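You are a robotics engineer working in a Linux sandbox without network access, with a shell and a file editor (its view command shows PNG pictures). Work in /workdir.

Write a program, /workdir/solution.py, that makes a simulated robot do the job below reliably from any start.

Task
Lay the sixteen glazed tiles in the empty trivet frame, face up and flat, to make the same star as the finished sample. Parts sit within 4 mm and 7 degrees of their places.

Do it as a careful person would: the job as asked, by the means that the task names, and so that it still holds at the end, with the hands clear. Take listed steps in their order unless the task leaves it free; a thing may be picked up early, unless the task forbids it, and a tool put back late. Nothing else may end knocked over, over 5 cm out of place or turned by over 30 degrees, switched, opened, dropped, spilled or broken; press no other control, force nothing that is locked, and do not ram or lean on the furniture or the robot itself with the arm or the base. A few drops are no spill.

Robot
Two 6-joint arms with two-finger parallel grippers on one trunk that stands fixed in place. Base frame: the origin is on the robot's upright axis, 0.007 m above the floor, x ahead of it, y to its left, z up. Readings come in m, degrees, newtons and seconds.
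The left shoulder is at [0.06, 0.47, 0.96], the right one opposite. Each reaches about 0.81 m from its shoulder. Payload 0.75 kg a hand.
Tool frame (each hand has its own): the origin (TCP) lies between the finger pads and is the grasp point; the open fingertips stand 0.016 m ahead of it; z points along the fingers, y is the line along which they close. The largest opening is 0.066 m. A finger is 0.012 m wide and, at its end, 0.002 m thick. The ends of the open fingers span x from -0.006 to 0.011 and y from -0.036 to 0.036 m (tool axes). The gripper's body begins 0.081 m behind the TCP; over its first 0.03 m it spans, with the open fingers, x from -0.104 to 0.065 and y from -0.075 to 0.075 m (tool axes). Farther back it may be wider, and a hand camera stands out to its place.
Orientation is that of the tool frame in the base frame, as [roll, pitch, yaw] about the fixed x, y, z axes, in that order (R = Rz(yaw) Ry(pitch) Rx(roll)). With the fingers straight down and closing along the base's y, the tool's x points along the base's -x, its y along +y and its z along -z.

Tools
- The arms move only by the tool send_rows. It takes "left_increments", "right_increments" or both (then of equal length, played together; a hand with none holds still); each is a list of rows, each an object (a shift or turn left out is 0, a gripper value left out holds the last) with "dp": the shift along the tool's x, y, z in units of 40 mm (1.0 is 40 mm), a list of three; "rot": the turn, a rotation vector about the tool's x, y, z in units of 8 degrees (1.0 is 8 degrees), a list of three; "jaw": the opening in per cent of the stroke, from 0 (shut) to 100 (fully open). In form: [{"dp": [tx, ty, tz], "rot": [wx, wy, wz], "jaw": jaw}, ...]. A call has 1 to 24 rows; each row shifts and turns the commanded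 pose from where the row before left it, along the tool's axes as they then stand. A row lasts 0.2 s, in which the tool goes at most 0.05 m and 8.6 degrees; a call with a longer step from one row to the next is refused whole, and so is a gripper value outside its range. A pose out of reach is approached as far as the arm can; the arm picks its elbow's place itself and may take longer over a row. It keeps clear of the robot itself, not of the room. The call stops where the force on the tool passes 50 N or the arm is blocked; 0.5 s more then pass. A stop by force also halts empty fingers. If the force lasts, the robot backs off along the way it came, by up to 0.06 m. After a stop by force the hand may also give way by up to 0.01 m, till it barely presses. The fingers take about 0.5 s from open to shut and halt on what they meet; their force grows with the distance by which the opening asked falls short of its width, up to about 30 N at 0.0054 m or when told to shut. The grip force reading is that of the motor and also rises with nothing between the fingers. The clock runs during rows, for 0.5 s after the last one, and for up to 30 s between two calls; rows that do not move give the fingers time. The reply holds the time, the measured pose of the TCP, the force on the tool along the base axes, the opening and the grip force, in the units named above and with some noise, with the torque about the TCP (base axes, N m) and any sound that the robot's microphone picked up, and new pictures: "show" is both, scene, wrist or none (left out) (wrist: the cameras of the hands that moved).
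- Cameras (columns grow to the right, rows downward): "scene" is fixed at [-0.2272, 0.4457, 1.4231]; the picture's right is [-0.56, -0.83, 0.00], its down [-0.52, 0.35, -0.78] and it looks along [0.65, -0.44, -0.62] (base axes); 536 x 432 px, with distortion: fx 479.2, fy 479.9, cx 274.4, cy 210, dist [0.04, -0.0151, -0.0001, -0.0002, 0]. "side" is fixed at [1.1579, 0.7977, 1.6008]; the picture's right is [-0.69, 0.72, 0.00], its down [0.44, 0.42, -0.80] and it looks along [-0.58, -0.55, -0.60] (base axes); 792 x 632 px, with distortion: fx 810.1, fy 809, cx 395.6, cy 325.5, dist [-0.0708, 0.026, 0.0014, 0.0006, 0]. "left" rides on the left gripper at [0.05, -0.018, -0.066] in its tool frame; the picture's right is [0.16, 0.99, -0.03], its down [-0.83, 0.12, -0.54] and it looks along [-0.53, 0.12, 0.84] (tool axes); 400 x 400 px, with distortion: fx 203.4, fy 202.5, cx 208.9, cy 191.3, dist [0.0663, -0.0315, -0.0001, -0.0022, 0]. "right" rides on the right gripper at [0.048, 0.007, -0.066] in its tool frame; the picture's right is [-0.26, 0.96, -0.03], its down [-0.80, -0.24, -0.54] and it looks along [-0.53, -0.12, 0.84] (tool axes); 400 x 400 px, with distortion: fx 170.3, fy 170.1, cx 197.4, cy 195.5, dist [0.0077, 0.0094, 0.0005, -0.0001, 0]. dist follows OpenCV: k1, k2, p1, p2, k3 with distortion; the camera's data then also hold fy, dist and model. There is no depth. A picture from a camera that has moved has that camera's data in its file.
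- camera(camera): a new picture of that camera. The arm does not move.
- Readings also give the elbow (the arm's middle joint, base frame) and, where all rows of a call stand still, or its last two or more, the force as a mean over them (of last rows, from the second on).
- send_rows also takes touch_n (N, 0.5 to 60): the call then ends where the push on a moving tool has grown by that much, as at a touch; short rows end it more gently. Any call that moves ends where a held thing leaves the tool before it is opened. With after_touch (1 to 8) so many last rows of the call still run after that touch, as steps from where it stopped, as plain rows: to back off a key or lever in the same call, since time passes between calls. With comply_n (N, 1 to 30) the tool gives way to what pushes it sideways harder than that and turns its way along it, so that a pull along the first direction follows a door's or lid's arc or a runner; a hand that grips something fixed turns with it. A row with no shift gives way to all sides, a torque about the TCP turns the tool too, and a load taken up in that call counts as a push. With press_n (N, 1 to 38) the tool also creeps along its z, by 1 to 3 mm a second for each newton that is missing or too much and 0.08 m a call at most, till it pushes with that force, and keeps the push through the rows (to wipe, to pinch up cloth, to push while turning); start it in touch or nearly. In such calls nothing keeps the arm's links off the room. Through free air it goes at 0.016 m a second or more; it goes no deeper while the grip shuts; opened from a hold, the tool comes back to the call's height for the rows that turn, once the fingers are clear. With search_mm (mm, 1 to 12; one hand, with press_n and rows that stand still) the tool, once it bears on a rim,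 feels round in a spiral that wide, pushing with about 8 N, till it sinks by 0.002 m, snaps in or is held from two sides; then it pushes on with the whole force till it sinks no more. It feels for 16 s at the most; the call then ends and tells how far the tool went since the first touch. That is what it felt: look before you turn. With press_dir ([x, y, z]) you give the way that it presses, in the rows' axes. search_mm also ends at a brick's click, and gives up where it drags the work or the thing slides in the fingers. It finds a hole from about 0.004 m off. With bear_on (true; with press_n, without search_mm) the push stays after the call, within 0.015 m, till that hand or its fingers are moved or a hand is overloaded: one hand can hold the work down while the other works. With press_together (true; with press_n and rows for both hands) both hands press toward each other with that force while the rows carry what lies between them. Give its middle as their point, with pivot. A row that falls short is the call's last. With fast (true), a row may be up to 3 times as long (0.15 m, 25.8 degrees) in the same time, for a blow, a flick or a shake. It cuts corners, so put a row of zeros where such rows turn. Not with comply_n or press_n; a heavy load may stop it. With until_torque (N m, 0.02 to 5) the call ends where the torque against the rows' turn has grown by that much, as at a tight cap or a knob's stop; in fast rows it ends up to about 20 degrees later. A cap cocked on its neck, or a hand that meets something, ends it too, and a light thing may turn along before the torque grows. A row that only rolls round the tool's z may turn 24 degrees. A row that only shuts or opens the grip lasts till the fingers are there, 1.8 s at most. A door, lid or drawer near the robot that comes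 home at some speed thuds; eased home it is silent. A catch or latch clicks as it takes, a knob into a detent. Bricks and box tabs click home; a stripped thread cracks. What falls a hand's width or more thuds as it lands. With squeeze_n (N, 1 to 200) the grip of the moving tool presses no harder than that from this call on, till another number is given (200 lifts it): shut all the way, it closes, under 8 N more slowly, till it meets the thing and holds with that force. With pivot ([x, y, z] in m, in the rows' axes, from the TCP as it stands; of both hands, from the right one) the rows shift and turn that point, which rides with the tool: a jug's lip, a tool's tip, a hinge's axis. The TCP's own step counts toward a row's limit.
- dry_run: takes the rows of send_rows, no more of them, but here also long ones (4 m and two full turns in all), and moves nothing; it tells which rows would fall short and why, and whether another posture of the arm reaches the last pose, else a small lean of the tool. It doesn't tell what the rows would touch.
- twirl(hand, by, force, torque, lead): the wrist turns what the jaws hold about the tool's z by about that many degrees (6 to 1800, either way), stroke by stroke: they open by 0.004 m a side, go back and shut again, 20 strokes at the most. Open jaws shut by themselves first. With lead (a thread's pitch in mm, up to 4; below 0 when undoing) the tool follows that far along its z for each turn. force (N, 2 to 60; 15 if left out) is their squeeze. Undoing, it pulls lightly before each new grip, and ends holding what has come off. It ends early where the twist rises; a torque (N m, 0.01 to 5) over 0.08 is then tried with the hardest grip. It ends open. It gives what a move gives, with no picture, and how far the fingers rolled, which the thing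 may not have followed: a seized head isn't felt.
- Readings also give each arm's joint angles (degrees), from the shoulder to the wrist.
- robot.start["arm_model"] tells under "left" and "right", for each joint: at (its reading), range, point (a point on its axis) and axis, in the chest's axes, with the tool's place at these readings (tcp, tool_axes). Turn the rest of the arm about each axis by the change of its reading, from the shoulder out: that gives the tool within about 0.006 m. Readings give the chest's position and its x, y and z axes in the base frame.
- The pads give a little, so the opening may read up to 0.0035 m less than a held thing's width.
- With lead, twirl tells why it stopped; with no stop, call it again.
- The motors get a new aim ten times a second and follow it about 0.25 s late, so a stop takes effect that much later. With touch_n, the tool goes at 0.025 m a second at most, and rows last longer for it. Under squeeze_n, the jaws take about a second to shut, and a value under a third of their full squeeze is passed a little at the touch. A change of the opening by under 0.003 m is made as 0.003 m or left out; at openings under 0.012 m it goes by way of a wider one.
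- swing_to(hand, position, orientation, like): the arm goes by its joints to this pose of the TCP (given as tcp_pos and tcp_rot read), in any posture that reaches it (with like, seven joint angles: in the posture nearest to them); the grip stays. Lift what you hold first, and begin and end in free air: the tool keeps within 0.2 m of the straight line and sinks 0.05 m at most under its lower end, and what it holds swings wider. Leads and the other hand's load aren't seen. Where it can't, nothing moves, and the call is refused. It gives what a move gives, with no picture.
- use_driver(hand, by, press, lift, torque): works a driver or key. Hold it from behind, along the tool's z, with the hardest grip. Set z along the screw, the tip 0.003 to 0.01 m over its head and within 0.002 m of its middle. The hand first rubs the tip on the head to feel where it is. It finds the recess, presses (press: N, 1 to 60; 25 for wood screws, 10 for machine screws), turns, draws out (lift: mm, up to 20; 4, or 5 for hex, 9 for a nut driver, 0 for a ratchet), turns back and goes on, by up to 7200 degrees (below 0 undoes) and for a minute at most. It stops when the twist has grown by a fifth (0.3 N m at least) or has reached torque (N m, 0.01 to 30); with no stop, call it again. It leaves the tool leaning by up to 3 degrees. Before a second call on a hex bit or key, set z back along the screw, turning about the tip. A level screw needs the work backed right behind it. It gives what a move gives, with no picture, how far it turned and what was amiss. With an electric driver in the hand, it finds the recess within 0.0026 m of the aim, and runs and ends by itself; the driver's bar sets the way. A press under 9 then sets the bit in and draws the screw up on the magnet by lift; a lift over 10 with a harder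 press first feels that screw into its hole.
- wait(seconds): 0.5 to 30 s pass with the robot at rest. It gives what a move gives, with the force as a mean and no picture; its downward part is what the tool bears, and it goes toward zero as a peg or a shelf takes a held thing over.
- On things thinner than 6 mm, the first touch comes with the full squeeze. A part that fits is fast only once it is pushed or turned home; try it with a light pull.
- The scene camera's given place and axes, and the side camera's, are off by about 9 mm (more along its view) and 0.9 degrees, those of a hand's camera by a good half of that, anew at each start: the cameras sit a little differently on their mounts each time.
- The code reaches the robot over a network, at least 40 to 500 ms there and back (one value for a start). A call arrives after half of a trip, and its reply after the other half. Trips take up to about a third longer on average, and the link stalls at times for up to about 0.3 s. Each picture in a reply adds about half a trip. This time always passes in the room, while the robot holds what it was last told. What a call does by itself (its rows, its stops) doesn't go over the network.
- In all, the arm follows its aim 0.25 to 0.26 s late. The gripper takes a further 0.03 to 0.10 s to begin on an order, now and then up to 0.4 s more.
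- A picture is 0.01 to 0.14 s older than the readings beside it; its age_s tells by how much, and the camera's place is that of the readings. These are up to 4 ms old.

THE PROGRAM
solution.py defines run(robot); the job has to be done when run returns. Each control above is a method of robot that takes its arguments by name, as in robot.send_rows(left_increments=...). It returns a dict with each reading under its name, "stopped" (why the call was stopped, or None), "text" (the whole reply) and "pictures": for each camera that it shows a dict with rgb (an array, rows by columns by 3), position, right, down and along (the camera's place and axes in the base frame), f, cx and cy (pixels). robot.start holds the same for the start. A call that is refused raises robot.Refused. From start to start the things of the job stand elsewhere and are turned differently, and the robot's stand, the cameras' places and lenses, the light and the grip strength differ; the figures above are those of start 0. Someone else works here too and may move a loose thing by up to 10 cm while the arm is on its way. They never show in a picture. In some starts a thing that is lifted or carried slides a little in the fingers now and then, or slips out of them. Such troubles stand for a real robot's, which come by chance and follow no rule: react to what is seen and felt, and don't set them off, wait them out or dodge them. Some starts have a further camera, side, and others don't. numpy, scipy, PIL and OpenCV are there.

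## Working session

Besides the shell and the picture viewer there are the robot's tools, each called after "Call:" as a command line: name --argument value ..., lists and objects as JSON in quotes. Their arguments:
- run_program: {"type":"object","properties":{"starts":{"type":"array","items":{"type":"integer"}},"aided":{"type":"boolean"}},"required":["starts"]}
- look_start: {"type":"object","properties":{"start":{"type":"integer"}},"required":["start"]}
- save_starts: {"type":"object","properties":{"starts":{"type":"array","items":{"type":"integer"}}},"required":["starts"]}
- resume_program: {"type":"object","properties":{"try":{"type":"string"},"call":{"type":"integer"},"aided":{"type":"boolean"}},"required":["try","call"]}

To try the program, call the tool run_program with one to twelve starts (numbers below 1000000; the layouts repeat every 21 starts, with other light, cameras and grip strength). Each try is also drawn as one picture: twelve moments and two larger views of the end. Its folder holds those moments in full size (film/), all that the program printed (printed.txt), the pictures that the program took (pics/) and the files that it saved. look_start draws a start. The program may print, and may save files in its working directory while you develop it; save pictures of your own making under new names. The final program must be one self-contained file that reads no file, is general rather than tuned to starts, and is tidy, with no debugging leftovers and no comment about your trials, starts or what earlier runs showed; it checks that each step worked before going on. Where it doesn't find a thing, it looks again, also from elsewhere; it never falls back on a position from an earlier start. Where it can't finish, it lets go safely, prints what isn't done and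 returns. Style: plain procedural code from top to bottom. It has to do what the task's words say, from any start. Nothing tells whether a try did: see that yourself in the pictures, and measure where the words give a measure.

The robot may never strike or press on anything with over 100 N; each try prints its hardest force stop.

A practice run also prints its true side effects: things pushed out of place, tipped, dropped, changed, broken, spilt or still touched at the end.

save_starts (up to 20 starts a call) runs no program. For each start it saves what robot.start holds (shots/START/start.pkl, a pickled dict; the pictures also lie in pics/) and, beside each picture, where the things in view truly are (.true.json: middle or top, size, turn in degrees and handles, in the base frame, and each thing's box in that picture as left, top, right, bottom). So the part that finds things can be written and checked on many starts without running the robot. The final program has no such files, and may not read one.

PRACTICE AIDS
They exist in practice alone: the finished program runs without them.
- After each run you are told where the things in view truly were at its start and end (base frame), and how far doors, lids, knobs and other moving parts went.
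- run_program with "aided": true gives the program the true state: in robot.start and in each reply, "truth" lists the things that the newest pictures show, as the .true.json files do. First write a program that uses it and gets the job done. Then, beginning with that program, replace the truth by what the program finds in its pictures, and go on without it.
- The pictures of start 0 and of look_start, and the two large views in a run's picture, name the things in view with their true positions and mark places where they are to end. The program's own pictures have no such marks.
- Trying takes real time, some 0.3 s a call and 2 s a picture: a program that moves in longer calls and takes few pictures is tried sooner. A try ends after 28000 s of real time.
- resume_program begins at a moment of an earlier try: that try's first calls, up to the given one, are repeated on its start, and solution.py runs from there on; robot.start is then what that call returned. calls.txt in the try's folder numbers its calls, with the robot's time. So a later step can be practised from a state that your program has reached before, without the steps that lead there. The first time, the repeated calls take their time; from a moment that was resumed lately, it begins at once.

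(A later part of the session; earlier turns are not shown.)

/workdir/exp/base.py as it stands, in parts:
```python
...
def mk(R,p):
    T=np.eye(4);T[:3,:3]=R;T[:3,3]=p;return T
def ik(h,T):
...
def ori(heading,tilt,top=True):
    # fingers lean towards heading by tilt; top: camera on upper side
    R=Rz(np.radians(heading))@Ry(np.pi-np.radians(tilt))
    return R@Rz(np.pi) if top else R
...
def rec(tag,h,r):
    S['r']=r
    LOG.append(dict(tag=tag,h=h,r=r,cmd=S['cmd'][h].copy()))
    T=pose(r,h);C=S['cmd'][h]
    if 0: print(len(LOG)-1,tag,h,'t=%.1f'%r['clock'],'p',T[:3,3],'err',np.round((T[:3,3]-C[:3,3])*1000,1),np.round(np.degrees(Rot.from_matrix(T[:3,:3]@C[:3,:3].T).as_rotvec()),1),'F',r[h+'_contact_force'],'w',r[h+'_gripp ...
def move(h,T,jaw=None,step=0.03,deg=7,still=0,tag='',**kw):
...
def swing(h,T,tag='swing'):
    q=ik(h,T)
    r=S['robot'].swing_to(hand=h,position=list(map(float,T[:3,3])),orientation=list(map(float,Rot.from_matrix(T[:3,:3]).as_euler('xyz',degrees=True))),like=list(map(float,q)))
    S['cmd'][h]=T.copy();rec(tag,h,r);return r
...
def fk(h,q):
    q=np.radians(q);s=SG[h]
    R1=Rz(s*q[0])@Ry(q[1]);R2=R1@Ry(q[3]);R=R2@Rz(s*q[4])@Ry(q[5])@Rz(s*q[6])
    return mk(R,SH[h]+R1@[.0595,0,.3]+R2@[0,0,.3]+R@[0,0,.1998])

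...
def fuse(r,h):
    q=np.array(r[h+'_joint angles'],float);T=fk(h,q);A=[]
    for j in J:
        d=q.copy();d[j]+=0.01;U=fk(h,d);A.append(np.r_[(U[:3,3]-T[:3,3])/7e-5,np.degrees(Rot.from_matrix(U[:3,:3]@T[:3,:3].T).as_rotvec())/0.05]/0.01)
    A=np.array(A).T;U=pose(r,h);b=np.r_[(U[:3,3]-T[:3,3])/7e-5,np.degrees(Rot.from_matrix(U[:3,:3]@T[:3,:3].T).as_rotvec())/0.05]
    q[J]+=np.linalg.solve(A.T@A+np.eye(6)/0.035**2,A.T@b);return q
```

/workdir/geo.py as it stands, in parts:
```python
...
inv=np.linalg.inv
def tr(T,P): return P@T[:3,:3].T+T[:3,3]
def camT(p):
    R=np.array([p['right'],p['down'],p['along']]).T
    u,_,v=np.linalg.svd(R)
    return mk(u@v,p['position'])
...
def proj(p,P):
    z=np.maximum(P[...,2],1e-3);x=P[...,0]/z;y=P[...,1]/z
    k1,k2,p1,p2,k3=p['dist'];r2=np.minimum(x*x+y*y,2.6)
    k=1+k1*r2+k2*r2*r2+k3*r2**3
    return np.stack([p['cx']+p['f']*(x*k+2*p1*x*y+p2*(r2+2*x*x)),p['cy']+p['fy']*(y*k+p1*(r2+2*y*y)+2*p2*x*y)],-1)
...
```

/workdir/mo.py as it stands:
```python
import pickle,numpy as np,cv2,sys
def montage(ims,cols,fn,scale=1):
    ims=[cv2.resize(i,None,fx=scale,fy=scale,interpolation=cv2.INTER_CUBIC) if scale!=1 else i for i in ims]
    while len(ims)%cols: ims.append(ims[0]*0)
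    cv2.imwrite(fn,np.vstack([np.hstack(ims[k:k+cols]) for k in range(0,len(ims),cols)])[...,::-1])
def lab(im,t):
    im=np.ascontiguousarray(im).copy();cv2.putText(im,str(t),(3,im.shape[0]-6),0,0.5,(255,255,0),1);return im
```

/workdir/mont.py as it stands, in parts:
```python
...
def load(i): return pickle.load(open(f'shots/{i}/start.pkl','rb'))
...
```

View /workdir/start0/pics/000_side.png

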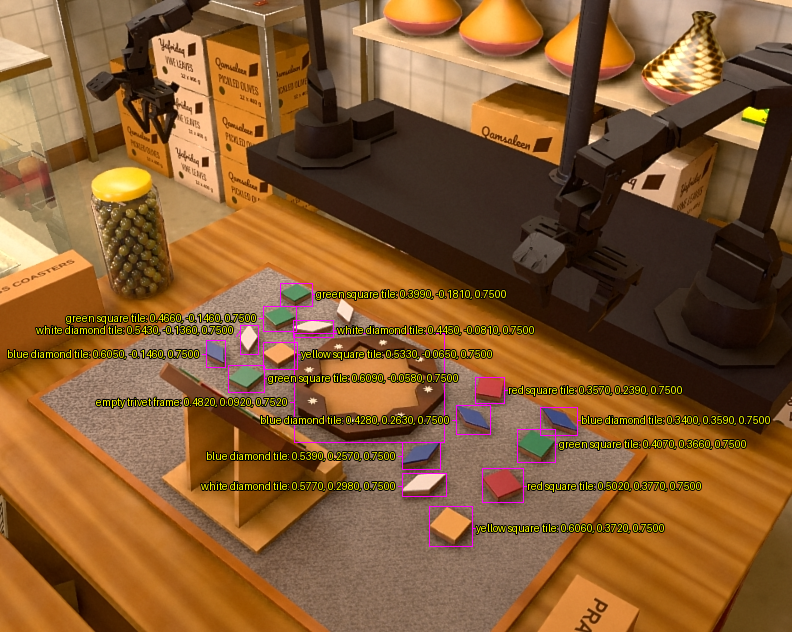

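```bash
cd /workdir && cat exp/e2.py && cat t9.py && python3 -c "
from geo import *
L=pickle.load(open('runs/005_start5/log.pkl','rb'))
ims=[lab(e['r']['pictures'][e['h']]['rgb'],str(i)+e['tag']) for i,e in enumerate(L) if i and e['r'].get('pictures') and e['h'] in e['r']['pictures']]
print(len(ims))
montage(ims[0:23:2],4,'v/z.png')
"
```

```text
def main(robot):
    tru=robot.start['truth']
    print(str(tru)[:300])
    th=tru if isinstance(tru,list) else tru['things']
    fr=[t for t in th if 'frame' in t['name']][0]
    c=np.array(fr['centre']);c[2]=fr['foot_top_z'][1]
    rng=np.random.default_rng(1)
    for h in SH: move(h,mk(ori(0,0,False),[0.33,-SG[h]*0.35,1.03]),tag='park')
    for h in SH:
        d=c-SH[h];rad=np.degrees(np.arctan2(d[1],d[0]));u=np.array([d[0],d[1],0]);dist=np.linalg.norm(u);u/=dist
        back=max(0,dist-0.62)
        for sg in [1,-1]:
            swing(h,mk(ori(rad+sg*20,30),c+[0,0,0.2]-u*(back+.04)))
            for k in range(9):
                dl=sg*rng.uniform(10,60);t=rng.uniform(12,40)
                for n in range(20):
                    T=mk(ori(rad+dl,t),c+[rng.uniform(-.015,.015),rng.uniform(-.015,.015),rng.uniform(0.08,0.16)]-u*n*0.005)
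                    q=ik(h,T)
                    if q is not None and q[3]>30: break
                move(h,T,still=3,show='wrist',tag='view',jaw=[100,100,100,100,100,100,70,45,20][k])
            move(h,mk(ori(rad+sg*20,30),c+[0,0,0.2]-u*(back+.04)),jaw=100,still=3,show='wrist',tag='view')
        tl=sorted([t for t in th if 'tile' in t['name'] and (t['centre'][1]-c[1])*SG[h]<0],key=lambda t:t['centre'][0])
        m=np.mean([t['centre'] for t in tl],0);d=m-SH[h];rad=np.degrees(np.arctan2(d[1],d[0]))
        move(h,mk(ori(rad-20,30),m+[0,0,0.2]),still=3,show='wrist',tag='tiles')
        for t in tl[:7]:
            m=np.array(t['centre']);d=m-SH[h];rad=np.degrees(np.arctan2(d[1],d[0]))
            move(h,mk(ori(rad-20,30),m+[0,0,0.1]),still=2,tag='tilehi')
            move(h,mk(ori(rad-20,30),m+[0,0,0.06]),still=3,show='wrist',tag='tile')
        shift(h,[0,0,0.15])
        for kind in ['square','diamond']:
            t=[t for t in tl if kind in t['name']][0]
            m=np.array(t['centre']);d=m-SH[h];rad=np.degrees(np.arctan2(d[1],d[0]))
            swing(h,mk(ori(rad,25,False),m+[0,0,0.2]))
            move(h,mk(ori(rad,35,False),m+[0,0,0.055]),still=3,show='wrist',tag='graze')
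            shift(h,[0,0,0.15])
        move(h,mk(ori(0,0,False),[0.33,-SG[h]*0.35,1.03]),tag='park',show='scene')
import sys;sys.path.insert(0,'exp')
from base import ik,fk,SH,SG,Ry
from vis import *
np.set_printoptions(precision=2,suppress=True,linewidth=170)
D=pickle.load(open('kin.pkl','rb'));J=[0,1,3,4,5,6];XS=pickle.load(open('X.pkl','rb'))
def tfk(h,q,x):
    q=np.array(q,float);q[J]+=x[:6];return fk(h,q)@ex(np.r_[x[6:9]/1000,np.radians(x[9:12])])
cal={}
for key,d in D.items():
    h=key[1];Q=np.array([ik(h,a) for a,_,_ in d]);sig=np.r_[[3]*6,[1]*3,[.3]*3]
    def res(x): return np.r_[np.concatenate([lg(inv(t)@tfk(h,q,x))*np.r_[[3000]*3,[700]*3] for q,(a,t,_) in zip(Q,d)]),x/sig]
    cal[key]=least_squares(res,least_squares(res,np.zeros(12)).x,loss='soft_l1').x
def outline(kind,w,z):
    if kind=='square': return ring(w/2**.5,z,0,4)
    a=w/2/np.sin(np.pi/8);b=w/2/np.cos(np.pi/8)
    return np.array([[a,0,z],[0,b,z],[-a,0,z],[0,-b,z]])
GAM=float(sys.argv[1])
ims=[];tops=[]
for s in [7,11,5]:
    L=pickle.load(open(f'runs/005_start{s}/log.pkl','rb'));k=L[0]['r']['truth'][0]['size'][0]/.25;out={}
    for i,e in enumerate(L):
        if e['tag'] not in('tile','graze'): continue
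        h=e['h'];p=e['r']['pictures'][h];X=XS[s,h];Tt=pose(e['r'],h);q=e['r'][h+'_joint angles']
        C=Tt@inv(fk(h,q))@tfk(h,q,cal[s,h])@X;fm=finger_mask(p,X,.066);im=255*(p['rgb'].astype('f4')/255)**GAM
        for t in L[0]['r']['truth'][1:]:
            kind=t['name'].split()[1];w=k*(.0405 if kind=='square' else .0284)
            T=inv(C)@mk(Rz(np.radians(t['yaw'])),np.array(t['centre'])+[0,0,.0064*k])
            P,Dd=polypts(outline(kind,w,0),16,.15);uv,n=normals(p,T,P,Dd)
            if not((uv>8).all() and (uv<392).all()) or np.linalg.norm(T[:3,3])>.16: continue
            ok=~fm[uv[:,1].astype(int),uv[:,0].astype(int)]
            if ok.reshape(4,-1).sum(1).min()<6: continue
            T0=T
            for rng in [5,3,1.5,1]:
                P,Dd=polypts(outline(kind,w,0),16,.15);uv,n=normals(p,T,P,Dd);off,st=edge(im,uv,n,rng);qq=uv+off[:,None]*n
                r=least_squares(lambda v:((proj(p,tr(T@ex([v[0],v[1],0,0,0,v[2]]),polypts(outline(kind,w+v[3],0),16,.15)[0]))-qq)*n).sum(1)[ok],np.zeros(4),loss='cauchy',f_scale=rng/3)
                v=r.x;T=T@ex([v[0],v[1],0,0,0,v[2]]);w+=v[3]
            cam=inv(T)[:3,3];ang=np.degrees(np.arctan2(np.hypot(*cam[:2]),cam[2]))
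            out.setdefault(t['name'][:-5],[]).append((round(w/k*1000,2),int(ang)))
            if ang<15 and e['tag']=='tile':
                gg=np.arange(-.036,.036,.00024)*k;G=np.stack(list(np.meshgrid(gg,gg))+[np.zeros((len(gg),len(gg)))],-1)
                tops.append(lab(samp(p['rgb'],proj(p,tr(T,G))),(s,i)))
            if e['tag']=='graze':
                # side profiles, as height on the vertical plane through the top edge
                V=outline(kind,w,0)
                for a in range(4):
                    A,B=V[a],V[(a+1)%4];d=(B-A)/np.linalg.norm(B-A);N=np.array([d[1],-d[0],0]);sl=(cam-A)@N/cam[2]
                    if sl<.3: continue
                    zz=np.arange(3,-20,-.1)*1e-3*k;uu=np.arange(-4,46,.1)*1e-3*k
                    G=A+uu[None,:,None]*d+zz[:,None,None]*np.array([0,0,1])
                    pa=samp(p['rgb'],proj(p,tr(T,G)));pr=pa[:,120:380].astype('f4').mean(1);g=np.linalg.norm(pr[4:]-pr[:-4],axis=1)
                    pk=[(round(zz[j+2]/k*1000,1),int(g[j])) for j in range(1,len(g)-1) if g[j]==g[max(0,j-4):j+5].max() and g[j]>3]
                    print(s,i,t['name'],'slope %.2f'%sl,[(float(a),b) for a,b in pk])
                    for yy in (30,30+134): pa[yy,::4]=(0,255,255)
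                    for xx in (40,min(499,40+int(np.linalg.norm(B-A)/k*1e4))): pa[::4,xx]=(0,255,255)
                    ims.append(lab(pa,'%s %.2f'%(kind,sl)))
    for kk,v in sorted(out.items()): print(s,kk,np.median([a for a,b in v if b<30]),[(float(a),b) for a,b in v][:9])
montage(ims[:18],3,'v/z.png')
montage(tops[:24],6,'v/z2.png')
60
```

View /workdir/v/z.png

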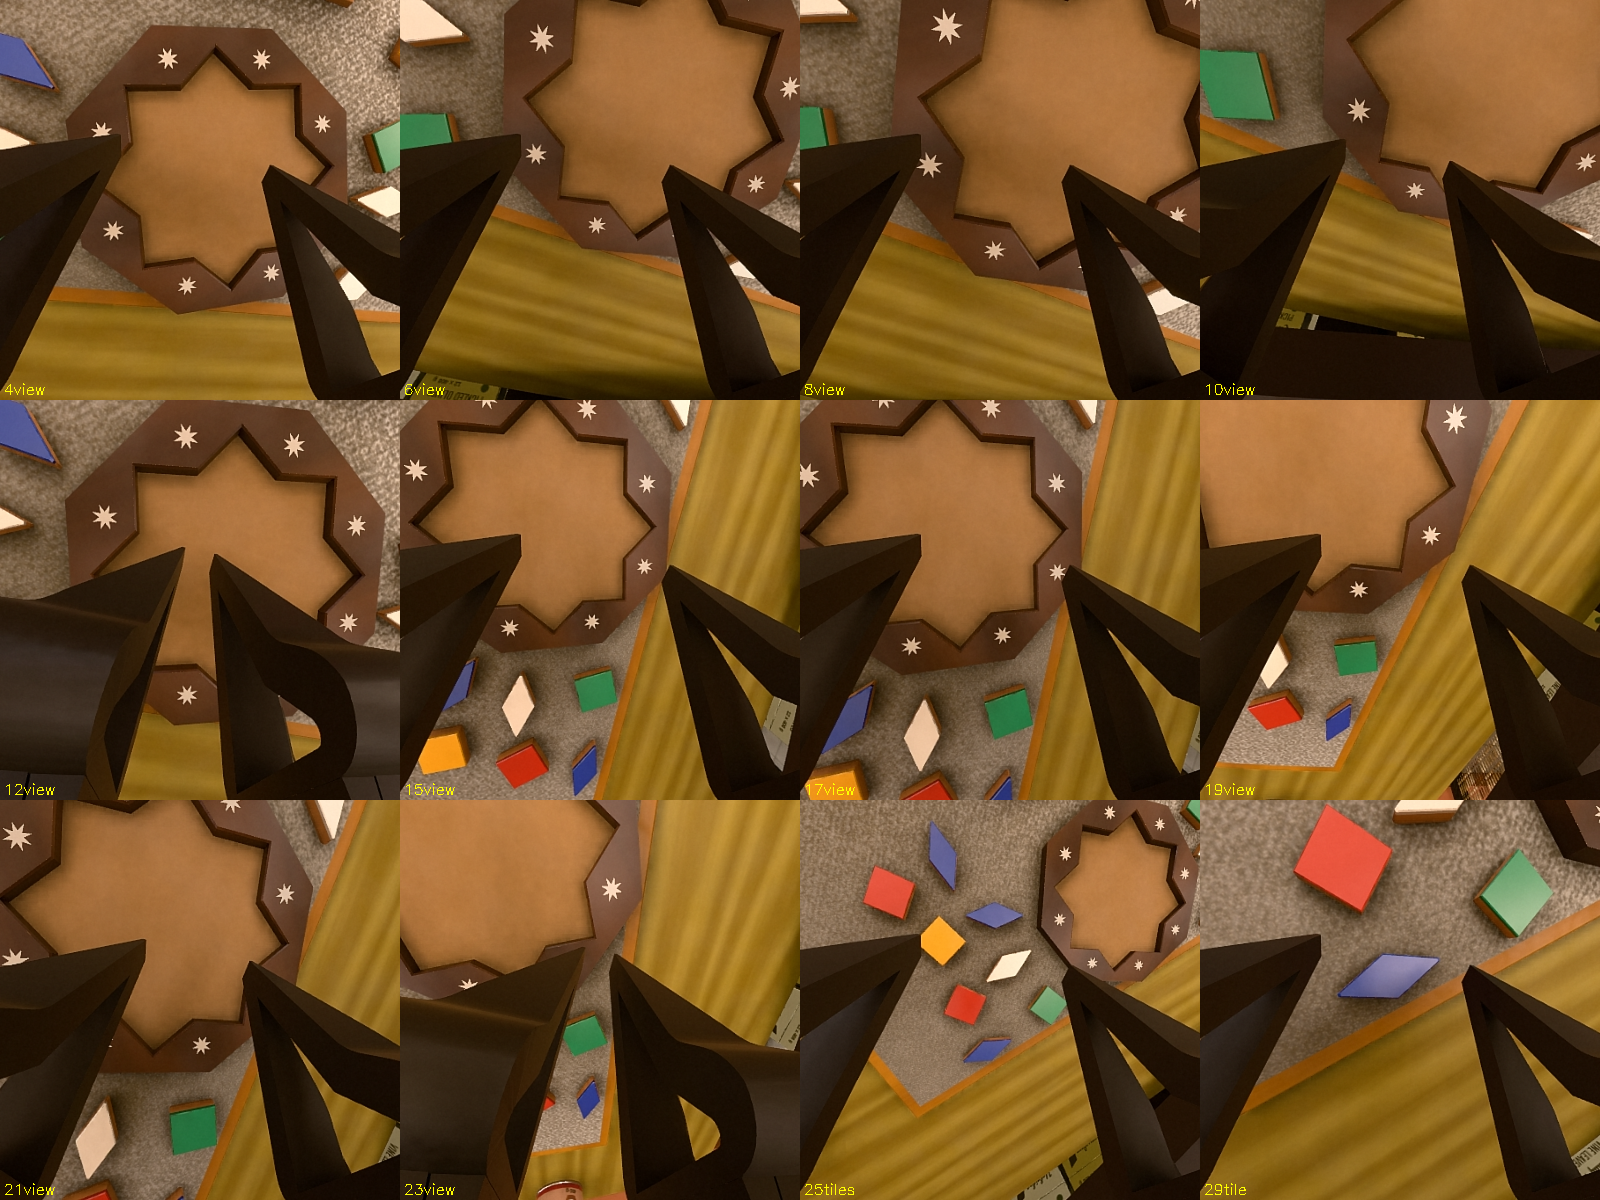

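```bash
cd /workdir && cat exp/e4.py && cat t11.py | head -40 && python3 -c "
import sys;sys.path.insert(0,'exp')
from base import *
np.set_printoptions(precision=2,suppress=True,linewidth=170)
L=pickle.load(open('runs/007_start11/log.pkl','rb'))
for i,e in enumerate(L[1:],1):
    h=e['h'];q=fuse(e['r'],h);c=ik(h,e['cmd'])
    if i<70: print(i,e['tag'],'%.1f'%e['r']['clock'],q[J],(c-q)[J],e['r'][h+'_contact_force'])
"
```

```text
def main(robot):
    h='left'
    move('right',mk(ori(0,0,False),[0.33,-0.35,1.03]),tag='park')
    swing(h,mk(ori(-25,28),[0.48,0.03,0.92]))
    move(h,mk(ori(-25,28),[0.49,0.02,0.86]),still=2)
    q=ik(h,S['cmd'][h])
    half=np.array([.18,.95,0,.5,.15,.28,.2]);one=np.array([1,1,0,-1,1,1,1])
    move(h,fk(h,q+one*3),step=.005);move(h,fk(h,q+one*(3-half)),step=.005)
    T=S['cmd'][h].copy()
    for i in range(8): move(h,T,still=8,tag='zero')
    for i in range(5): rec('wait',h,robot.wait(seconds=2))
    for i in range(5):
        shift(h,[0,0,0.002],still=8,tag='up');shift(h,[0,0,-0.002],still=8,tag='down')
    for i in range(12): shift(h,[0.00014,-0.00014,0],still=8,tag='rad')
    for i in range(5): swing(h,T);rec('wait',h,robot.wait(seconds=2))
    for i in range(4):
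        shift(h,[0,0,0.002],still=8,tag='upT',touch_n=30);shift(h,[0,0,-0.002],still=8,tag='downT',touch_n=30)
import sys;sys.path.insert(0,'exp')
from base import *
np.set_printoptions(precision=2,suppress=True,linewidth=170,floatmode='fixed',sign=' ')
L=pickle.load(open(sys.argv[1]+'/log.pkl','rb'))[5:]
def d(A,B): return np.r_[(A[:3,3]-B[:3,3])*1000,np.degrees(Rot.from_matrix(A[:3,:3]@B[:3,:3].T).as_rotvec())]
for i,e in enumerate(L):
    T=fk('left',fuse(e['r'],'left'))
    if e['tag']!='swing': print(e['tag'].ljust(5),d(T,e['cmd']),np.array(e['r'].get('left_mean force',[0])),np.array(e['r']['left_wrist_torque']))
1 park 1.9 [ 23.66 -11.09 108.36   0.49  83.21  23.73] [ 0.3  -0.57  0.19 -0.49 -0.11  0.23] [3.2, 1.2, 1.0]
2 swing 5.4 [  50.17   37.61   66.4   -14.5    52.39 -148.19] [-0.09 -0.25 -1.07 -0.03  0.11 -0.39] [-4.0, 3.7, 0.1]
3  7.1 [  50.11   44.48   65.65  -15.86   46.6  -146.66] [-0.16 -0.17 -1.15  0.04 -0.04  0.02] [-3.6, 2.9, 0.1]
4  9.7 [  52.91   47.8    62.    -12.97   49.79 -143.58] [ 0.04 -0.5  -0.5   0.15 -0.23 -0.06] [-4.0, 3.5, 0.4]
5  10.8 [  52.89   47.88   61.9   -12.79   49.81 -143.89] [-0.12 -1.52  0.1  -0.19 -0.53  0.04] [2.6, -3.9, -1.3]
6 zero 13.4 [  52.89   47.87   61.91  -12.81   49.83 -143.88] [-0.12 -1.52  0.09 -0.17 -0.55  0.04] [2.3, -4.4, -0.2]
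7 zero 15.9 [  52.89   47.87   61.91  -12.81   49.83 -143.88] [-0.12 -1.52  0.09 -0.17 -0.55  0.04] [3.0, -3.3, -0.3]
8 zero 18.5 [  52.89   47.87   61.91  -12.81   49.83 -143.88] [-0.12 -1.52  0.09 -0.17 -0.55  0.04] [3.5, -3.2, -1.4]
9 zero 21.0 [  52.89   47.87   61.91  -12.81   49.83 -143.88] [-0.12 -1.52  0.09 -0.17 -0.55  0.04] [2.2, -3.6, -0.1]
10 zero 23.6 [  52.89   47.87   61.91  -12.81   49.83 -143.88] [-0.12 -1.52  0.09 -0.17 -0.55  0.04] [2.3, -3.8, -0.9]
11 zero 26.1 [  52.89   47.87   61.91  -12.81   49.83 -143.88] [-0.12 -1.52  0.09 -0.17 -0.55  0.04] [1.7, -3.6, 0.0]
12 zero 28.7 [  52.89   47.87   61.91  -12.81   49.83 -143.88] [-0.12 -1.52  0.09 -0.17 -0.55  0.04] [2.6, -3.8, -0.7]
13 zero 31.2 [  52.89   47.87   61.91  -12.81   49.83 -143.88] [-0.12 -1.52  0.09 -0.17 -0.55  0.04] [2.8, -3.1, -0.2]
14 wait 34.0 [  52.89   47.87   61.91  -12.81   49.83 -143.88] [-0.12 -1.52  0.09 -0.17 -0.55  0.04] [2.5, -3.8, -0.3]
15 wait 36.7 [  52.89   47.87   61.91  -12.81   49.83 -143.88] [-0.12 -1.52  0.09 -0.17 -0.55  0.04] [2.4, -4.5, -0.3]
16 wait 39.4 [  52.89   47.87   61.91  -12.82   49.82 -143.91] [-0.13 -1.52  0.09 -0.16 -0.54  0.07] [2.4, -4.0, 0.5]
17 wait 42.2 [  52.89   47.87   61.91  -12.82   49.82 -143.91] [-0.13 -1.52  0.09 -0.16 -0.54  0.07] [2.6, -3.3, -0.9]
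18 wait 44.9 [  52.89   47.87   61.91  -12.82   49.82 -143.91] [-0.13 -1.52  0.09 -0.16 -0.54  0.07] [3.0, -3.5, -0.9]
19 up 47.5 [  52.89   47.87   61.91  -12.82   49.82 -143.91] [-0.13 -1.67 -0.02 -0.11 -0.28 -0.01] [2.5, -3.6, -0.7]
20 down 50.0 [  52.89   47.9    62.53  -12.97   49.14 -143.77] [-0.12 -1.55 -0.53 -0.    0.14 -0.07] [3.0, -4.1, -0.8]
21 up 52.6 [  52.89   47.9    62.53  -12.97   49.14 -143.77] [-0.12 -1.7  -0.65  0.05  0.4  -0.15] [0.5, -2.4, -1.5]
22 down 55.1 [  52.89   47.9    62.53  -12.97   49.14 -143.77] [-0.12 -1.55 -0.53 -0.    0.14 -0.07] [1.3, -2.2, -0.5]
23 up 57.7 [  52.89   47.9    62.53  -12.97   49.14 -143.77] [-0.12 -1.7  -0.65  0.05  0.4  -0.15] [1.4, -2.5, -0.9]
24 down 60.2 [  52.84   47.9    62.53  -12.97   49.13 -143.79] [-0.07 -1.55 -0.53 -0.    0.15 -0.05] [0.0, -1.4, -0.9]
25 up 62.8 [  52.84   47.9    62.54  -12.97   49.14 -143.79] [-0.07 -1.69 -0.65  0.05  0.4  -0.13] [1.4, -2.1, -1.5]
26 down 65.3 [  52.84   47.9    62.54  -12.97   49.14 -143.79] [-0.07 -1.54 -0.54 -0.    0.14 -0.05] [1.8, -3.5, -0.9]
27 up 67.9 [  52.84   47.9    62.54  -12.97   49.14 -143.79] [-0.07 -1.69 -0.65  0.05  0.4  -0.13] [2.3, -4.4, -1.2]
28 down 70.4 [  52.84   47.9    62.54  -12.97   49.14 -143.79] [-0.07 -1.54 -0.54 -0.    0.14 -0.05] [2.4, -3.0, -1.4]
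29 rad 73.0 [  52.84   47.9    62.53  -12.97   49.13 -143.79] [-0.08 -1.5  -0.62  0.    0.18 -0.07] [3.0, -3.7, -1.1]
30 rad 75.5 [  52.84   47.9    62.53  -12.97   49.13 -143.79] [-0.08 -1.46 -0.7   0.01  0.22 -0.08] [2.3, -2.9, -0.4]
31 rad 78.1 [  52.84   47.9    62.53  -12.97   49.13 -143.79] [-0.08 -1.41 -0.79  0.02  0.26 -0.1 ] [0.2, -1.4, -1.1]
32 rad 80.6 [  52.84   47.9    62.53  -12.97   49.13 -143.79] [-0.09 -1.37 -0.87  0.03  0.3  -0.12] [0.8, 0.0, -1.0]
33 rad 83.2 [  52.84   47.9    62.53  -12.97   49.13 -143.79] [-0.09 -1.32 -0.96  0.04  0.34 -0.13] [0.6, -0.8, -0.6]
34 rad 85.7 [  52.84   47.9    62.53  -12.97   49.13 -143.79] [-0.09 -1.28 -1.05  0.05  0.38 -0.15] [-0.4, 1.4, -1.2]
35 rad 88.3 [  52.84   47.9    62.53  -12.97   49.13 -143.79] [-0.09 -1.23 -1.13  0.06  0.42 -0.16] [0.2, 0.4, -1.2]
36 rad 90.8 [  52.84   47.9    62.53  -12.97   49.14 -143.79] [-0.1  -1.18 -1.22  0.07  0.46 -0.18] [-1.0, 0.8, -0.9]
37 rad 93.4 [  52.84   47.9    62.28  -12.97   49.09 -143.78] [-0.1  -1.14 -1.06  0.07  0.55 -0.21] [-1.6, 2.5, -0.6]
38 rad 96.0 [  52.84   47.9    62.28  -12.97   49.09 -143.78] [-0.11 -1.09 -1.15  0.08  0.59 -0.22] [0.9, -1.6, -0.7]
39 rad 98.5 [  52.84   47.9    62.28  -12.97   49.09 -143.78] [-0.11 -1.05 -1.24  0.09  0.63 -0.24] [0.6, -0.9, -0.9]
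40 rad 101.0 [  52.84   47.9    62.28  -12.97   49.09 -143.78] [-0.11 -1.   -1.32  0.1   0.67 -0.25] [0.8, -0.2, -0.7]
41 swing 102.0 [  52.84   47.91   62.3   -12.95   49.1  -143.78] [-0.08 -1.55 -0.3  -0.02  0.18 -0.07] [2.4, -3.8, 0.0]
42 wait 104.8 [  52.84   47.91   62.3   -12.95   49.1  -143.78] [-0.08 -1.55 -0.3  -0.02  0.18 -0.07] [3.0, -3.6, 0.4]
43 swing 105.7 [  52.84   47.91   62.3   -12.95   49.1  -143.78] [-0.08 -1.55 -0.3  -0.02  0.18 -0.07] [2.8, -3.3, -0.9]
44 wait 108.4 [  52.84   47.9    62.31  -12.95   49.11 -143.78] [-0.07 -1.55 -0.31 -0.02  0.17 -0.06] [3.0, -3.7, 0.2]
45 swing 109.4 [  52.84   47.9    62.31  -12.95   49.11 -143.78] [-0.07 -1.55 -0.31 -0.02  0.17 -0.06] [1.8, -3.6, -0.3]
46 wait 112.1 [  52.84   47.9    62.31  -12.95   49.11 -143.78] [-0.07 -1.55 -0.31 -0.02  0.17 -0.06] [1.6, -3.6, -1.2]
47 swing 113.1 [  52.84   47.9    62.31  -12.95   49.11 -143.78] [-0.07 -1.55 -0.31 -0.02  0.17 -0.06] [3.4, -4.4, 0.3]
48 wait 115.8 [  52.84   47.9    62.31  -12.95   49.11 -143.78] [-0.07 -1.55 -0.31 -0.02  0.17 -0.06] [2.2, -3.5, -1.2]
49 swing 116.8 [  52.84   47.9    62.31  -12.95   49.11 -143.78] [-0.07 -1.55 -0.31 -0.02  0.17 -0.06] [3.0, -4.4, -0.6]
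50 wait 119.5 [  52.84   47.9    62.31  -12.95   49.11 -143.78] [-0.07 -1.55 -0.31 -0.02  0.17 -0.06] [3.0, -3.9, -0.2]
51 upT 122.1 [  52.85   47.9    62.32  -12.97   49.13 -143.77] [-0.08 -1.7  -0.43  0.04  0.41 -0.15] [3.0, -3.8, -0.1]
52 downT 124.6 [  52.84   47.9    62.4   -12.97   49.11 -143.8 ] [-0.07 -1.54 -0.4  -0.01  0.17 -0.04] [1.1, -2.0, -1.1]
53 upT 127.2 [  52.84   47.89   62.5   -12.97   49.1  -143.79] [-0.07 -1.69 -0.61  0.04  0.44 -0.13] [3.5, -5.6, -1.7]
54 downT 129.7 [  52.82   47.89   62.6   -12.98   49.   -143.69] [-0.06 -1.53 -0.6   0.01  0.28 -0.15] [3.5, -4.1, -1.1]
55 upT 132.3 [  52.82   47.89   62.6   -12.98   49.   -143.69] [-0.06 -1.68 -0.71  0.06  0.53 -0.23] [3.2, -4.2, -1.0]
56 downT 134.8 [  52.83   47.9    62.57  -12.98   49.06 -143.69] [-0.06 -1.55 -0.56  0.01  0.22 -0.15] [2.5, -2.6, -1.0]
57 upT 137.4 [  52.82   47.89   62.6   -12.98   49.   -143.69] [-0.06 -1.68 -0.71  0.06  0.53 -0.23] [3.7, -4.3, -1.7]
58 downT 139.9 [  52.83   47.9    62.57  -12.98   49.06 -143.69] [-0.06 -1.55 -0.56  0.01  0.22 -0.15] [2.3, -3.7, -0.5]
```

```bash
cd /workdir && cat > t12.py <<'E'
from geo import *
import json,glob
ims=[]
for i in range(21):
    s=pickle.load(open(f'shots/{i}/start.pkl','rb'))
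    tj=json.load(open(glob.glob(f'shots/{i}/**/*scene.true.json',recursive=True)[0]))
    th=tj if isinstance(tj,list) else tj['things']
    fr=[t for t in th if 'frame' in t['name']][0]
    c='side' if 'side' in s['pictures'] else 'scene'
    p=s['pictures'][c];z=fr['foot_top_z'][0]
    X,Y=np.meshgrid(np.arange(1.0,0.0,-.004),np.arange(.75,-.75,-.004),indexing='ij')
    uv=proj(p,tr(inv(camT(p)),np.stack([X,Y,X*0+z],-1)))
    im=cv2.remap(p['rgb'],uv[...,0].astype('f4'),uv[...,1].astype('f4'),cv2.INTER_AREA)
    f=lambda x,y:(int((.75-y)/.004),int((1-x)/.004))
    for sg in(1,-1): cv2.line(im,f(.06,.47*sg),f(.7,fr['centre'][1]+.3*sg),(0,255,255),1)
    cv2.line(im,f(.3,.1),f(.3,-.1),(0,255,0),1)
    ims.append(lab(im,(i,c)))
montage(ims[:20],4,'v/z.png')
E
python3 t12.py
```

```text
(no output)
```

View /workdir/v/z.png

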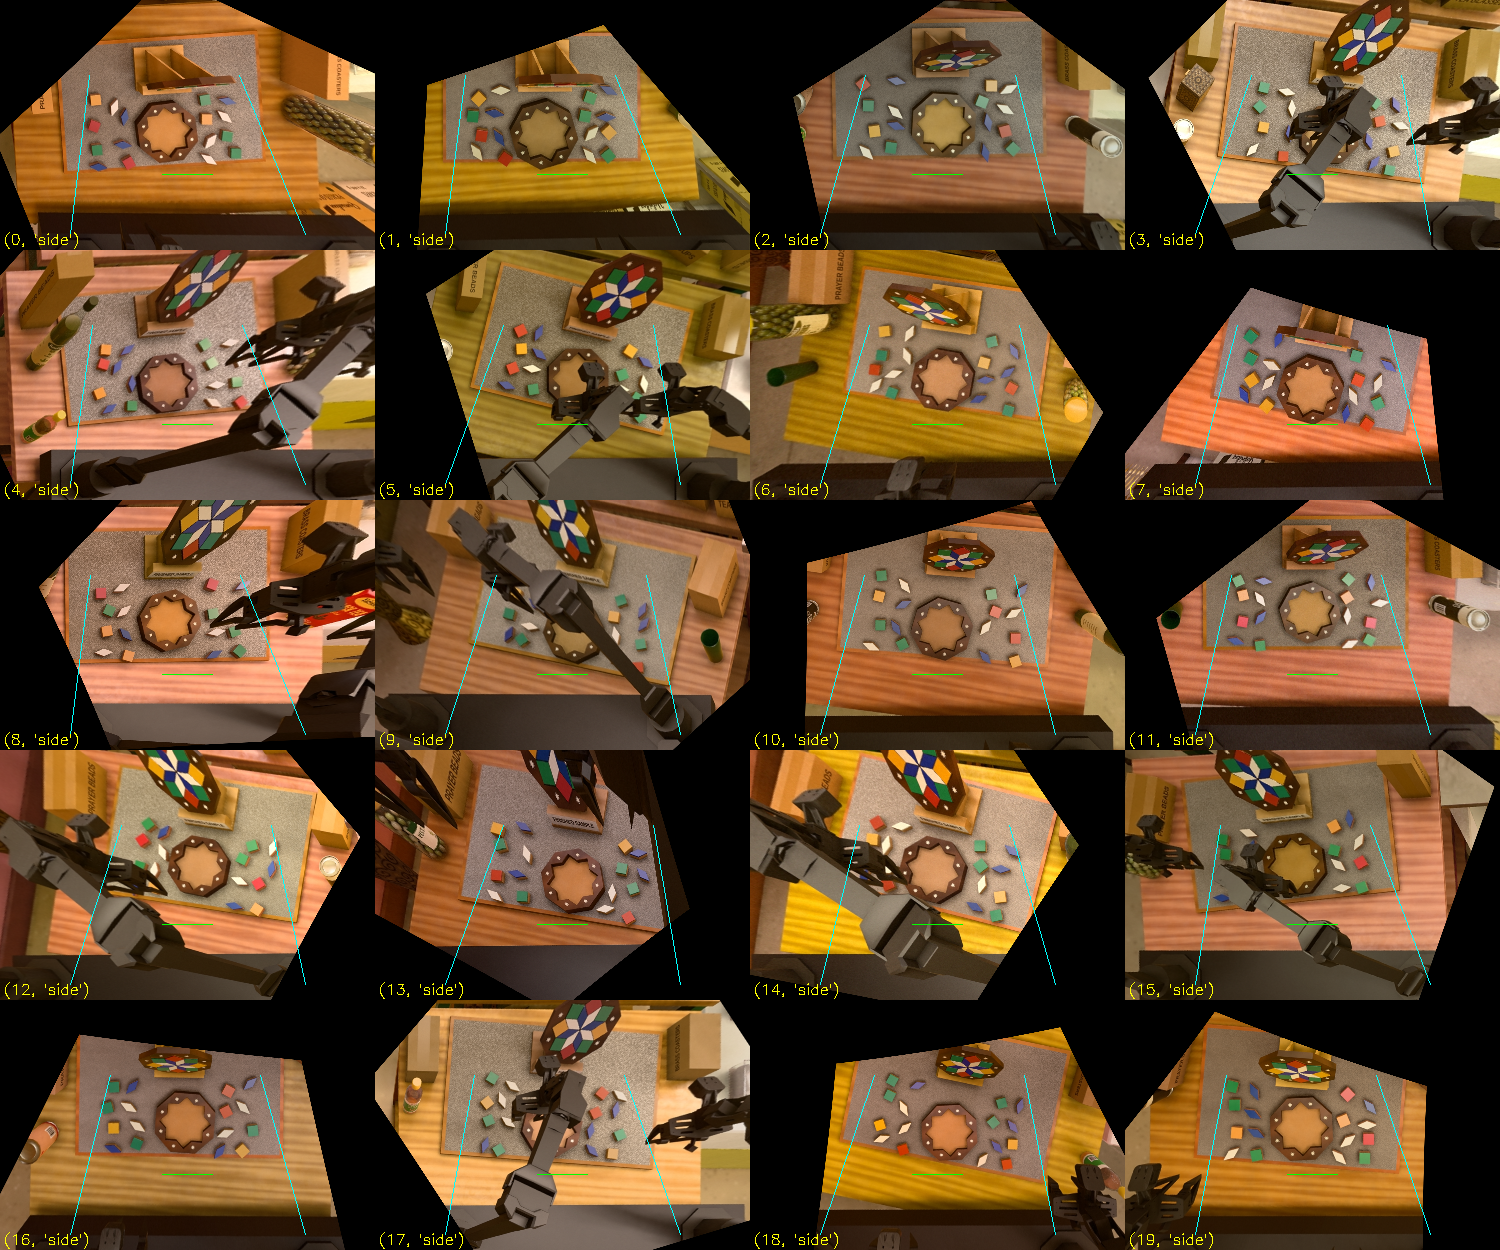

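```bash
cd /workdir && cat > exp/e5.py <<'E'
def main(robot):
    h='left'
    move('right',mk(ori(0,0,False),[0.33,-0.35,1.03]),tag='park')
    swing(h,mk(ori(-25,28),[0.48,0.03,0.92]))
    T=mk(ori(-25,28),[0.49,0.02,0.86]);swing(h,T)
    def st(d,tag):
        T[:3,3]+=d;swing(h,T,tag)
    for i in range(12): st([.00035,-.00035,0],'out')
    rec('wait',h,robot.wait(seconds=1))
    for i in range(14): st([-.0007,.0007,0],'in')
    for i in range(8): st([0,0,-.002],'down')
    for i in range(12): st([.0004,.0004,0],'side')
    for i in range(12): st([-.0004,-.0004,0],'back')
    for i in range(8):
        st([0.002,0.001,.04],'up');st([0,0,-.032],'dn');st([0,0,-.008],'dn8');rec('wait',h,robot.wait(seconds=.5))
E
cat exp/base.py exp/e5.py > solution.py
```

```text
(no output)
```

Call:
run_program --starts '[11]' --aided true

```text
start 11: the program ran to its end; ended at 98 s after 94 calls; force stops 0; side effects: none; picture: runs/008_start11/film.png
truly, at the start (base frame, m): empty trivet frame middle [0.545, 0.024, 0.763], turned -51.0 degrees; green square tile middle [0.669, 0.303, 0.761], turned -20.0 degrees; red square tile middle [0.508, 0.287, 0.761], turned 124.0 degrees; green square tile middle [0.413, 0.218, 0.761], turned -38.0 degrees; yellow square tile middle [0.613, 0.285, 0.761], turned -31.0 degrees; green square tile middle [0.674, -0.128, 0.761], turned -88.0 degrees; red square tile middle [0.503, -0.216, 0.761], turned 126.0 degrees; green square tile middle [0.435, -0.21, 0.761], turned 106.0 degrees; yellow square tile middle [0.602, -0.123, 0.761], turned 167.0 degrees; blue diamond tile middle [0.523, 0.217, 0.761], turned -39.0 degrees; white diamond tile middle [0.58, -0.253, 0.761], turned -82.0 degrees; blue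 diamond tile middle [0.668, 0.204, 0.761], turned -97.0 degrees; white diamond tile middle [0.529, -0.124, 0.761], turned 178.0 degrees; blue diamond tile middle [0.432, 0.314, 0.761], turned 74.0 degrees; white diamond tile middle [0.598, 0.218, 0.761], turned -145.0 degrees; blue diamond tile middle [0.661, -0.217, 0.761], turned 0.0 degrees
truly, at the end (base frame, m): empty trivet frame middle [0.545, 0.024, 0.763], turned -51.0 degrees; green square tile middle [0.669, 0.303, 0.761], turned -20.0 degrees; red square tile middle [0.508, 0.287, 0.761], turned 124.0 degrees; green square tile middle [0.413, 0.218, 0.761], turned -38.0 degrees; yellow square tile middle [0.613, 0.285, 0.761], turned -31.0 degrees; green square tile middle [0.674, -0.128, 0.761], turned -88.0 degrees; red square tile middle [0.503, -0.216, 0.761], turned 126.0 degrees; green square tile middle [0.435, -0.21, 0.761], turned 106.0 degrees; yellow square tile middle [0.602, -0.123, 0.761], turned 167.0 degrees; blue diamond tile middle [0.523, 0.217, 0.761], turned -39.0 degrees; white diamond tile middle [0.58, -0.253, 0.761], turned -82.0 degrees; blue diamond tile middle [0.668, 0.204, 0.761], turned -97.0 degrees; white diamond tile middle [0.529, -0.124, 0.761], turned 178.0 degrees; blue diamond tile middle [0.432, 0.314, 0.761], turned 74.0 degrees; white diamond tile middle [0.598, 0.218, 0.761], turned -145.0 degrees; blue diamond tile middle [0.661, -0.217, 0.761], turned 0.0 degrees
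```

```bash
cd /workdir && python3 -c "
import sys;sys.path.insert(0,'exp')
from base import *
np.set_printoptions(precision=2,suppress=True,linewidth=170,floatmode='fixed',sign=' ')
L=pickle.load(open('runs/008_start11/log.pkl','rb'))
for i,e in enumerate(L[2:],2):
    h=e['h'];q=fuse(e['r'],h);c=ik(h,e['cmd'])
    if e['tag']!='wait' or i<70: print(e['tag'].ljust(4),(c-q)[J],np.round((fk(h,q)-e['cmd'])[:3,3]*1000,1))
"
```

```text
swing [-0.13 -0.47 -0.79 -0.17 -0.31 -0.11] [ -4.30   2.50 -10.60]
swing [-0.12 -0.36 -0.80 -0.24 -0.47  0.24] [-5.10  3.60 -9.80]
out  [-0.14 -0.37 -0.82 -0.11 -0.28  0.20] [-4.70  3.10 -9.70]
out  [-0.14 -0.47 -0.70 -0.10 -0.16  0.14] [-4.30  2.50 -9.90]
out  [-0.15 -0.36 -0.91 -0.07 -0.08  0.10] [-4.70  2.90 -9.80]
out  [-0.13 -0.49 -0.64 -0.04  0.01  0.08] [-3.60  2.00 -9.40]
out  [-0.13 -0.37 -0.85 -0.01  0.11  0.03] [-4.00  2.40 -9.40]
out  [-0.16 -0.47 -0.78  0.01  0.07 -0.01] [ -4.10   2.10 -10.00]
out  [-0.16 -0.37 -0.98  0.04  0.18 -0.05] [ -4.30   2.50 -10.00]
out  [-0.17 -0.46 -0.78  0.06  0.07 -0.11] [-4.10  2.10 -9.90]
out  [-0.18 -0.35 -0.99  0.09  0.17 -0.15] [-4.40  2.40 -9.90]
out  [-0.18 -0.39 -0.84  0.11  0.04 -0.11] [-4.20  2.30 -9.50]
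out  [-0.16 -0.44 -0.68  0.10  0.00 -0.10] [-3.70  2.00 -9.10]
out  [-0.15 -0.35 -0.84  0.09  0.08 -0.06] [-3.90  2.30 -9.10]
wait [-0.15 -0.35 -0.84  0.09  0.08 -0.06] [-3.90  2.30 -9.10]
in   [-0.14 -0.58 -0.41  0.04 -0.12  0.03] [-3.20  1.60 -9.10]
in   [-0.13 -0.81  0.02 -0.02 -0.31  0.11] [-2.50  0.90 -9.10]
in   [-0.14 -1.03  0.06 -0.08 -0.46  0.20] [ -3.00   1.40 -11.50]
in   [-0.11 -1.24  0.11 -0.13 -0.55  0.20] [ -3.10   1.90 -13.60]
in   [-0.11 -1.44 -0.09 -0.17 -0.44  0.17] [ -3.90   2.60 -16.80]
in   [-0.10 -1.65  0.03 -0.17 -0.43  0.23] [ -3.70   2.50 -18.30]
in   [-0.08 -1.90  0.03 -0.19 -0.40  0.24] [ -3.90   3.00 -21.00]
in   [-0.07 -2.08  0.12 -0.15 -0.42  0.22] [ -3.80   3.10 -22.30]
in   [-0.07 -2.31  0.14 -0.21 -0.48  0.31] [ -4.20   3.50 -24.70]
in   [-0.04 -2.42  0.11 -0.18 -0.47  0.26] [ -4.10   4.00 -26.00]
in   [-0.05 -2.44  0.12 -0.14 -0.46  0.27] [ -4.10   4.00 -26.00]
in   [-0.02 -2.48  0.10 -0.17 -0.43  0.27] [ -4.00   4.20 -26.50]
in   [-0.01 -2.39  0.10 -0.22 -0.50  0.35] [ -4.00   4.30 -25.70]
in   [-0.00 -2.41  0.09 -0.19 -0.47  0.33] [ -3.90   4.40 -25.90]
down [-0.00 -2.23  0.04 -0.16 -0.41  0.24] [ -3.70   4.20 -24.20]
down [-0.01 -2.08 -0.07 -0.21 -0.40  0.26] [ -4.00   4.30 -23.20]
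down [-0.01 -1.90  0.00 -0.21 -0.47  0.25] [ -3.70   4.00 -21.00]
down [-0.02 -1.74  0.03 -0.20 -0.51  0.26] [ -3.50   3.70 -19.10]
down [-0.01 -1.59  0.16 -0.26 -0.55  0.27] [ -3.00   3.00 -16.80]
down [-0.02 -1.44  0.01 -0.25 -0.53  0.27] [ -3.40   3.30 -16.10]
down [-0.03 -1.26  0.06 -0.25 -0.55  0.26] [ -3.00   2.90 -13.90]
down [-0.02 -1.13 -0.02 -0.21 -0.37  0.19] [ -2.70   2.60 -12.80]
side [-0.08 -1.13 -0.01 -0.19 -0.38  0.12] [ -3.10   2.20 -12.80]
side [-0.15 -1.15 -0.00 -0.14 -0.42  0.04] [ -3.60   1.90 -13.00]
side [-0.16 -1.17  0.02 -0.10 -0.44 -0.03] [ -3.70   1.80 -13.00]
side [-0.19 -1.14 -0.00 -0.09 -0.49 -0.12] [ -3.90   1.80 -12.90]
side [-0.19 -1.14  0.00 -0.06 -0.46 -0.11] [ -3.80   1.70 -12.80]
side [-0.21 -1.15  0.03 -0.03 -0.47 -0.17] [ -3.90   1.50 -12.70]
side [-0.20 -1.18  0.07  0.01 -0.47 -0.13] [ -3.60   1.50 -12.80]
side [-0.20 -1.19  0.08  0.05 -0.49 -0.12] [ -3.50   1.60 -12.80]
side [-0.25 -1.21  0.05  0.06 -0.43 -0.20] [ -4.00   1.20 -13.10]
side [-0.21 -1.22  0.07  0.11 -0.46 -0.18] [ -3.60   1.60 -13.10]
side [-0.23 -1.23  0.09  0.14 -0.48 -0.14] [ -3.60   1.50 -13.10]
side [-0.22 -1.24 -0.09  0.07 -0.31 -0.12] [ -4.10   1.70 -14.20]
back [-0.08 -1.20 -0.17  0.03 -0.26  0.05] [ -3.20   2.80 -14.20]
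back [-0.03 -1.19 -0.20 -0.01 -0.25  0.12] [ -2.90   3.20 -14.20]
back [ 0.04 -1.18 -0.21 -0.04 -0.22  0.20] [ -2.50   3.60 -14.20]
back [ 0.10 -1.17 -0.23 -0.06 -0.20  0.17] [ -2.10   4.00 -14.20]
back [ 0.16 -1.16 -0.25 -0.09 -0.18  0.25] [ -1.70   4.40 -14.20]
back [ 0.08 -1.17 -0.25 -0.10 -0.14  0.15] [ -2.20   3.80 -14.30]
back [ 0.13 -1.15 -0.27 -0.14 -0.12  0.22] [ -1.90   4.10 -14.20]
back [ 0.19 -1.14 -0.29 -0.19 -0.10  0.27] [ -1.60   4.40 -14.20]
back [ 0.13 -1.13 -0.30 -0.21 -0.07  0.17] [ -2.00   3.90 -14.10]
back [ 0.17 -1.12 -0.31 -0.25 -0.04  0.24] [ -1.80   4.10 -14.10]
back [ 0.20 -1.11 -0.33 -0.27 -0.02  0.31] [ -1.60   4.30 -14.10]
back [ 0.20 -1.12 -0.35 -0.22  0.03  0.28] [ -1.50   4.30 -14.20]
up   [-0.05 -2.24 -0.93  0.20  0.27 -0.18] [ -4.70   5.30 -29.30]
dn   [-0.07 -0.42  0.13 -0.24 -0.58  0.32] [-2.00  0.90 -4.50]
dn8  [-0.08 -0.49  0.16 -0.24 -0.44  0.24] [-1.80  0.50 -5.00]
wait [-0.08 -0.49  0.16 -0.24 -0.44  0.24] [-1.80  0.50 -5.00]
up   [-0.18 -2.23 -0.93  0.16  0.24 -0.09] [ -5.80   4.30 -29.30]
dn   [-0.17 -0.35 -0.08 -0.18 -0.44  0.27] [-3.00  0.60 -5.00]
dn8  [-0.17 -0.34 -0.08 -0.18 -0.43  0.29] [-3.00  0.60 -4.80]
up   [-0.18 -2.36 -0.66  0.14  0.14 -0.10] [ -5.40   3.70 -29.20]
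dn   [-0.18 -0.36 -0.00 -0.20 -0.50  0.24] [-3.00  0.30 -4.70]
dn8  [-0.19 -0.36 -0.08 -0.19 -0.39  0.26] [-3.10  0.30 -5.00]
up   [-0.14 -2.32 -0.69  0.17  0.08 -0.14] [ -5.20   4.20 -29.00]
dn   [-0.17 -0.38 -0.02 -0.25 -0.49  0.27] [-3.10  0.40 -5.00]
dn8  [-0.17 -0.33 -0.04 -0.17 -0.48  0.29] [-3.00  0.50 -4.50]
up   [-0.14 -2.28 -0.77  0.15  0.17 -0.15] [ -5.20   4.10 -29.00]
dn   [-0.16 -0.35 -0.01 -0.28 -0.51  0.25] [-3.00  0.40 -4.60]
dn8  [-0.14 -0.34 -0.06 -0.18 -0.44  0.27] [-2.80  0.70 -4.80]
up   [-0.16 -2.38 -0.71  0.18  0.17 -0.18] [ -5.30   3.90 -29.70]
dn   [-0.15 -0.46  0.13 -0.24 -0.58  0.29] [-2.70  0.30 -5.00]
dn8  [-0.12 -0.42  0.03 -0.23 -0.49  0.30] [-2.60  0.70 -5.20]
up   [-0.12 -2.34 -0.69  0.13  0.10 -0.10] [ -5.10   4.30 -29.30]
dn   [-0.14 -0.46  0.16 -0.29 -0.56  0.34] [-2.60  0.20 -4.90]
dn8  [-0.13 -0.38 -0.02 -0.15 -0.54  0.18] [-2.70  1.00 -5.00]
up   [-0.15 -2.33 -0.77  0.17  0.20 -0.14] [ -5.30   4.00 -29.60]
dn   [-0.14 -0.34 -0.01 -0.21 -0.48  0.20] [-2.70  0.40 -4.50]
dn8  [-0.12 -0.39 -0.04 -0.18 -0.48  0.32] [-2.70  0.90 -5.20]
```

```bash
cd /workdir && cat > t13.py <<'E'
from geo import *
import json,glob
np.set_printoptions(precision=2,suppress=True,linewidth=170)
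P={h:[] for h in('left','right')};C={}
for i in range(21):
    s=pickle.load(open(f'shots/{i}/start.pkl','rb'))
    for h in P: P[h].append(np.r_[s[h+'_tcp_pos'],s[h+'_joint angles']])
    for c in ('side','scene'):
        if c not in s['pictures']: continue
        tj=json.load(open(glob.glob(f'shots/{i}/**/*{c}.true.json',recursive=True)[0]));th=tj if isinstance(tj,list) else tj['things']
        im=(s['pictures'][c]['rgb']/255.)**2.2;cols=[];mat=[]
        for t in th:
            if 'tile' not in t['name']: continue
            b=t['box'] if 'box' in t else [v for k,v in t.items() if 'box' in k][0]
            u=int((b[0]+b[2])/2);v=int((b[1]+b[3])/2-2)
            if 25<u<im.shape[1]-25 and 25<v<im.shape[0]-25:
                cols.append((t['name'].split()[0],im[v,u]));mat.append(np.median(im[v-22:v+22,u-22:u+22].reshape(-1,3),0))
        if not mat: continue
        m=np.median(mat,0);C.setdefault('mat',[]).append(m)
        for n,v in cols: C.setdefault(n,[]).append(v/m)
for h in P: print(h,np.min(P[h],0),np.max(P[h],0))
for n,v in C.items(): print(n,*np.percentile(v,[15,50,85],axis=0))
E
python3 t13.py
```

```text
Traceback (most recent call last):
  File "/workdir/t13.py", line 14, in <module>
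    b=t['box'] if 'box' in t else [v for k,v in t.items() if 'box' in k][0]
                                  ~~~~~~~~~~~~~~~~~~~~~~~~~~~~~~~~~~~~~~^^^
IndexError: list index out of range
```

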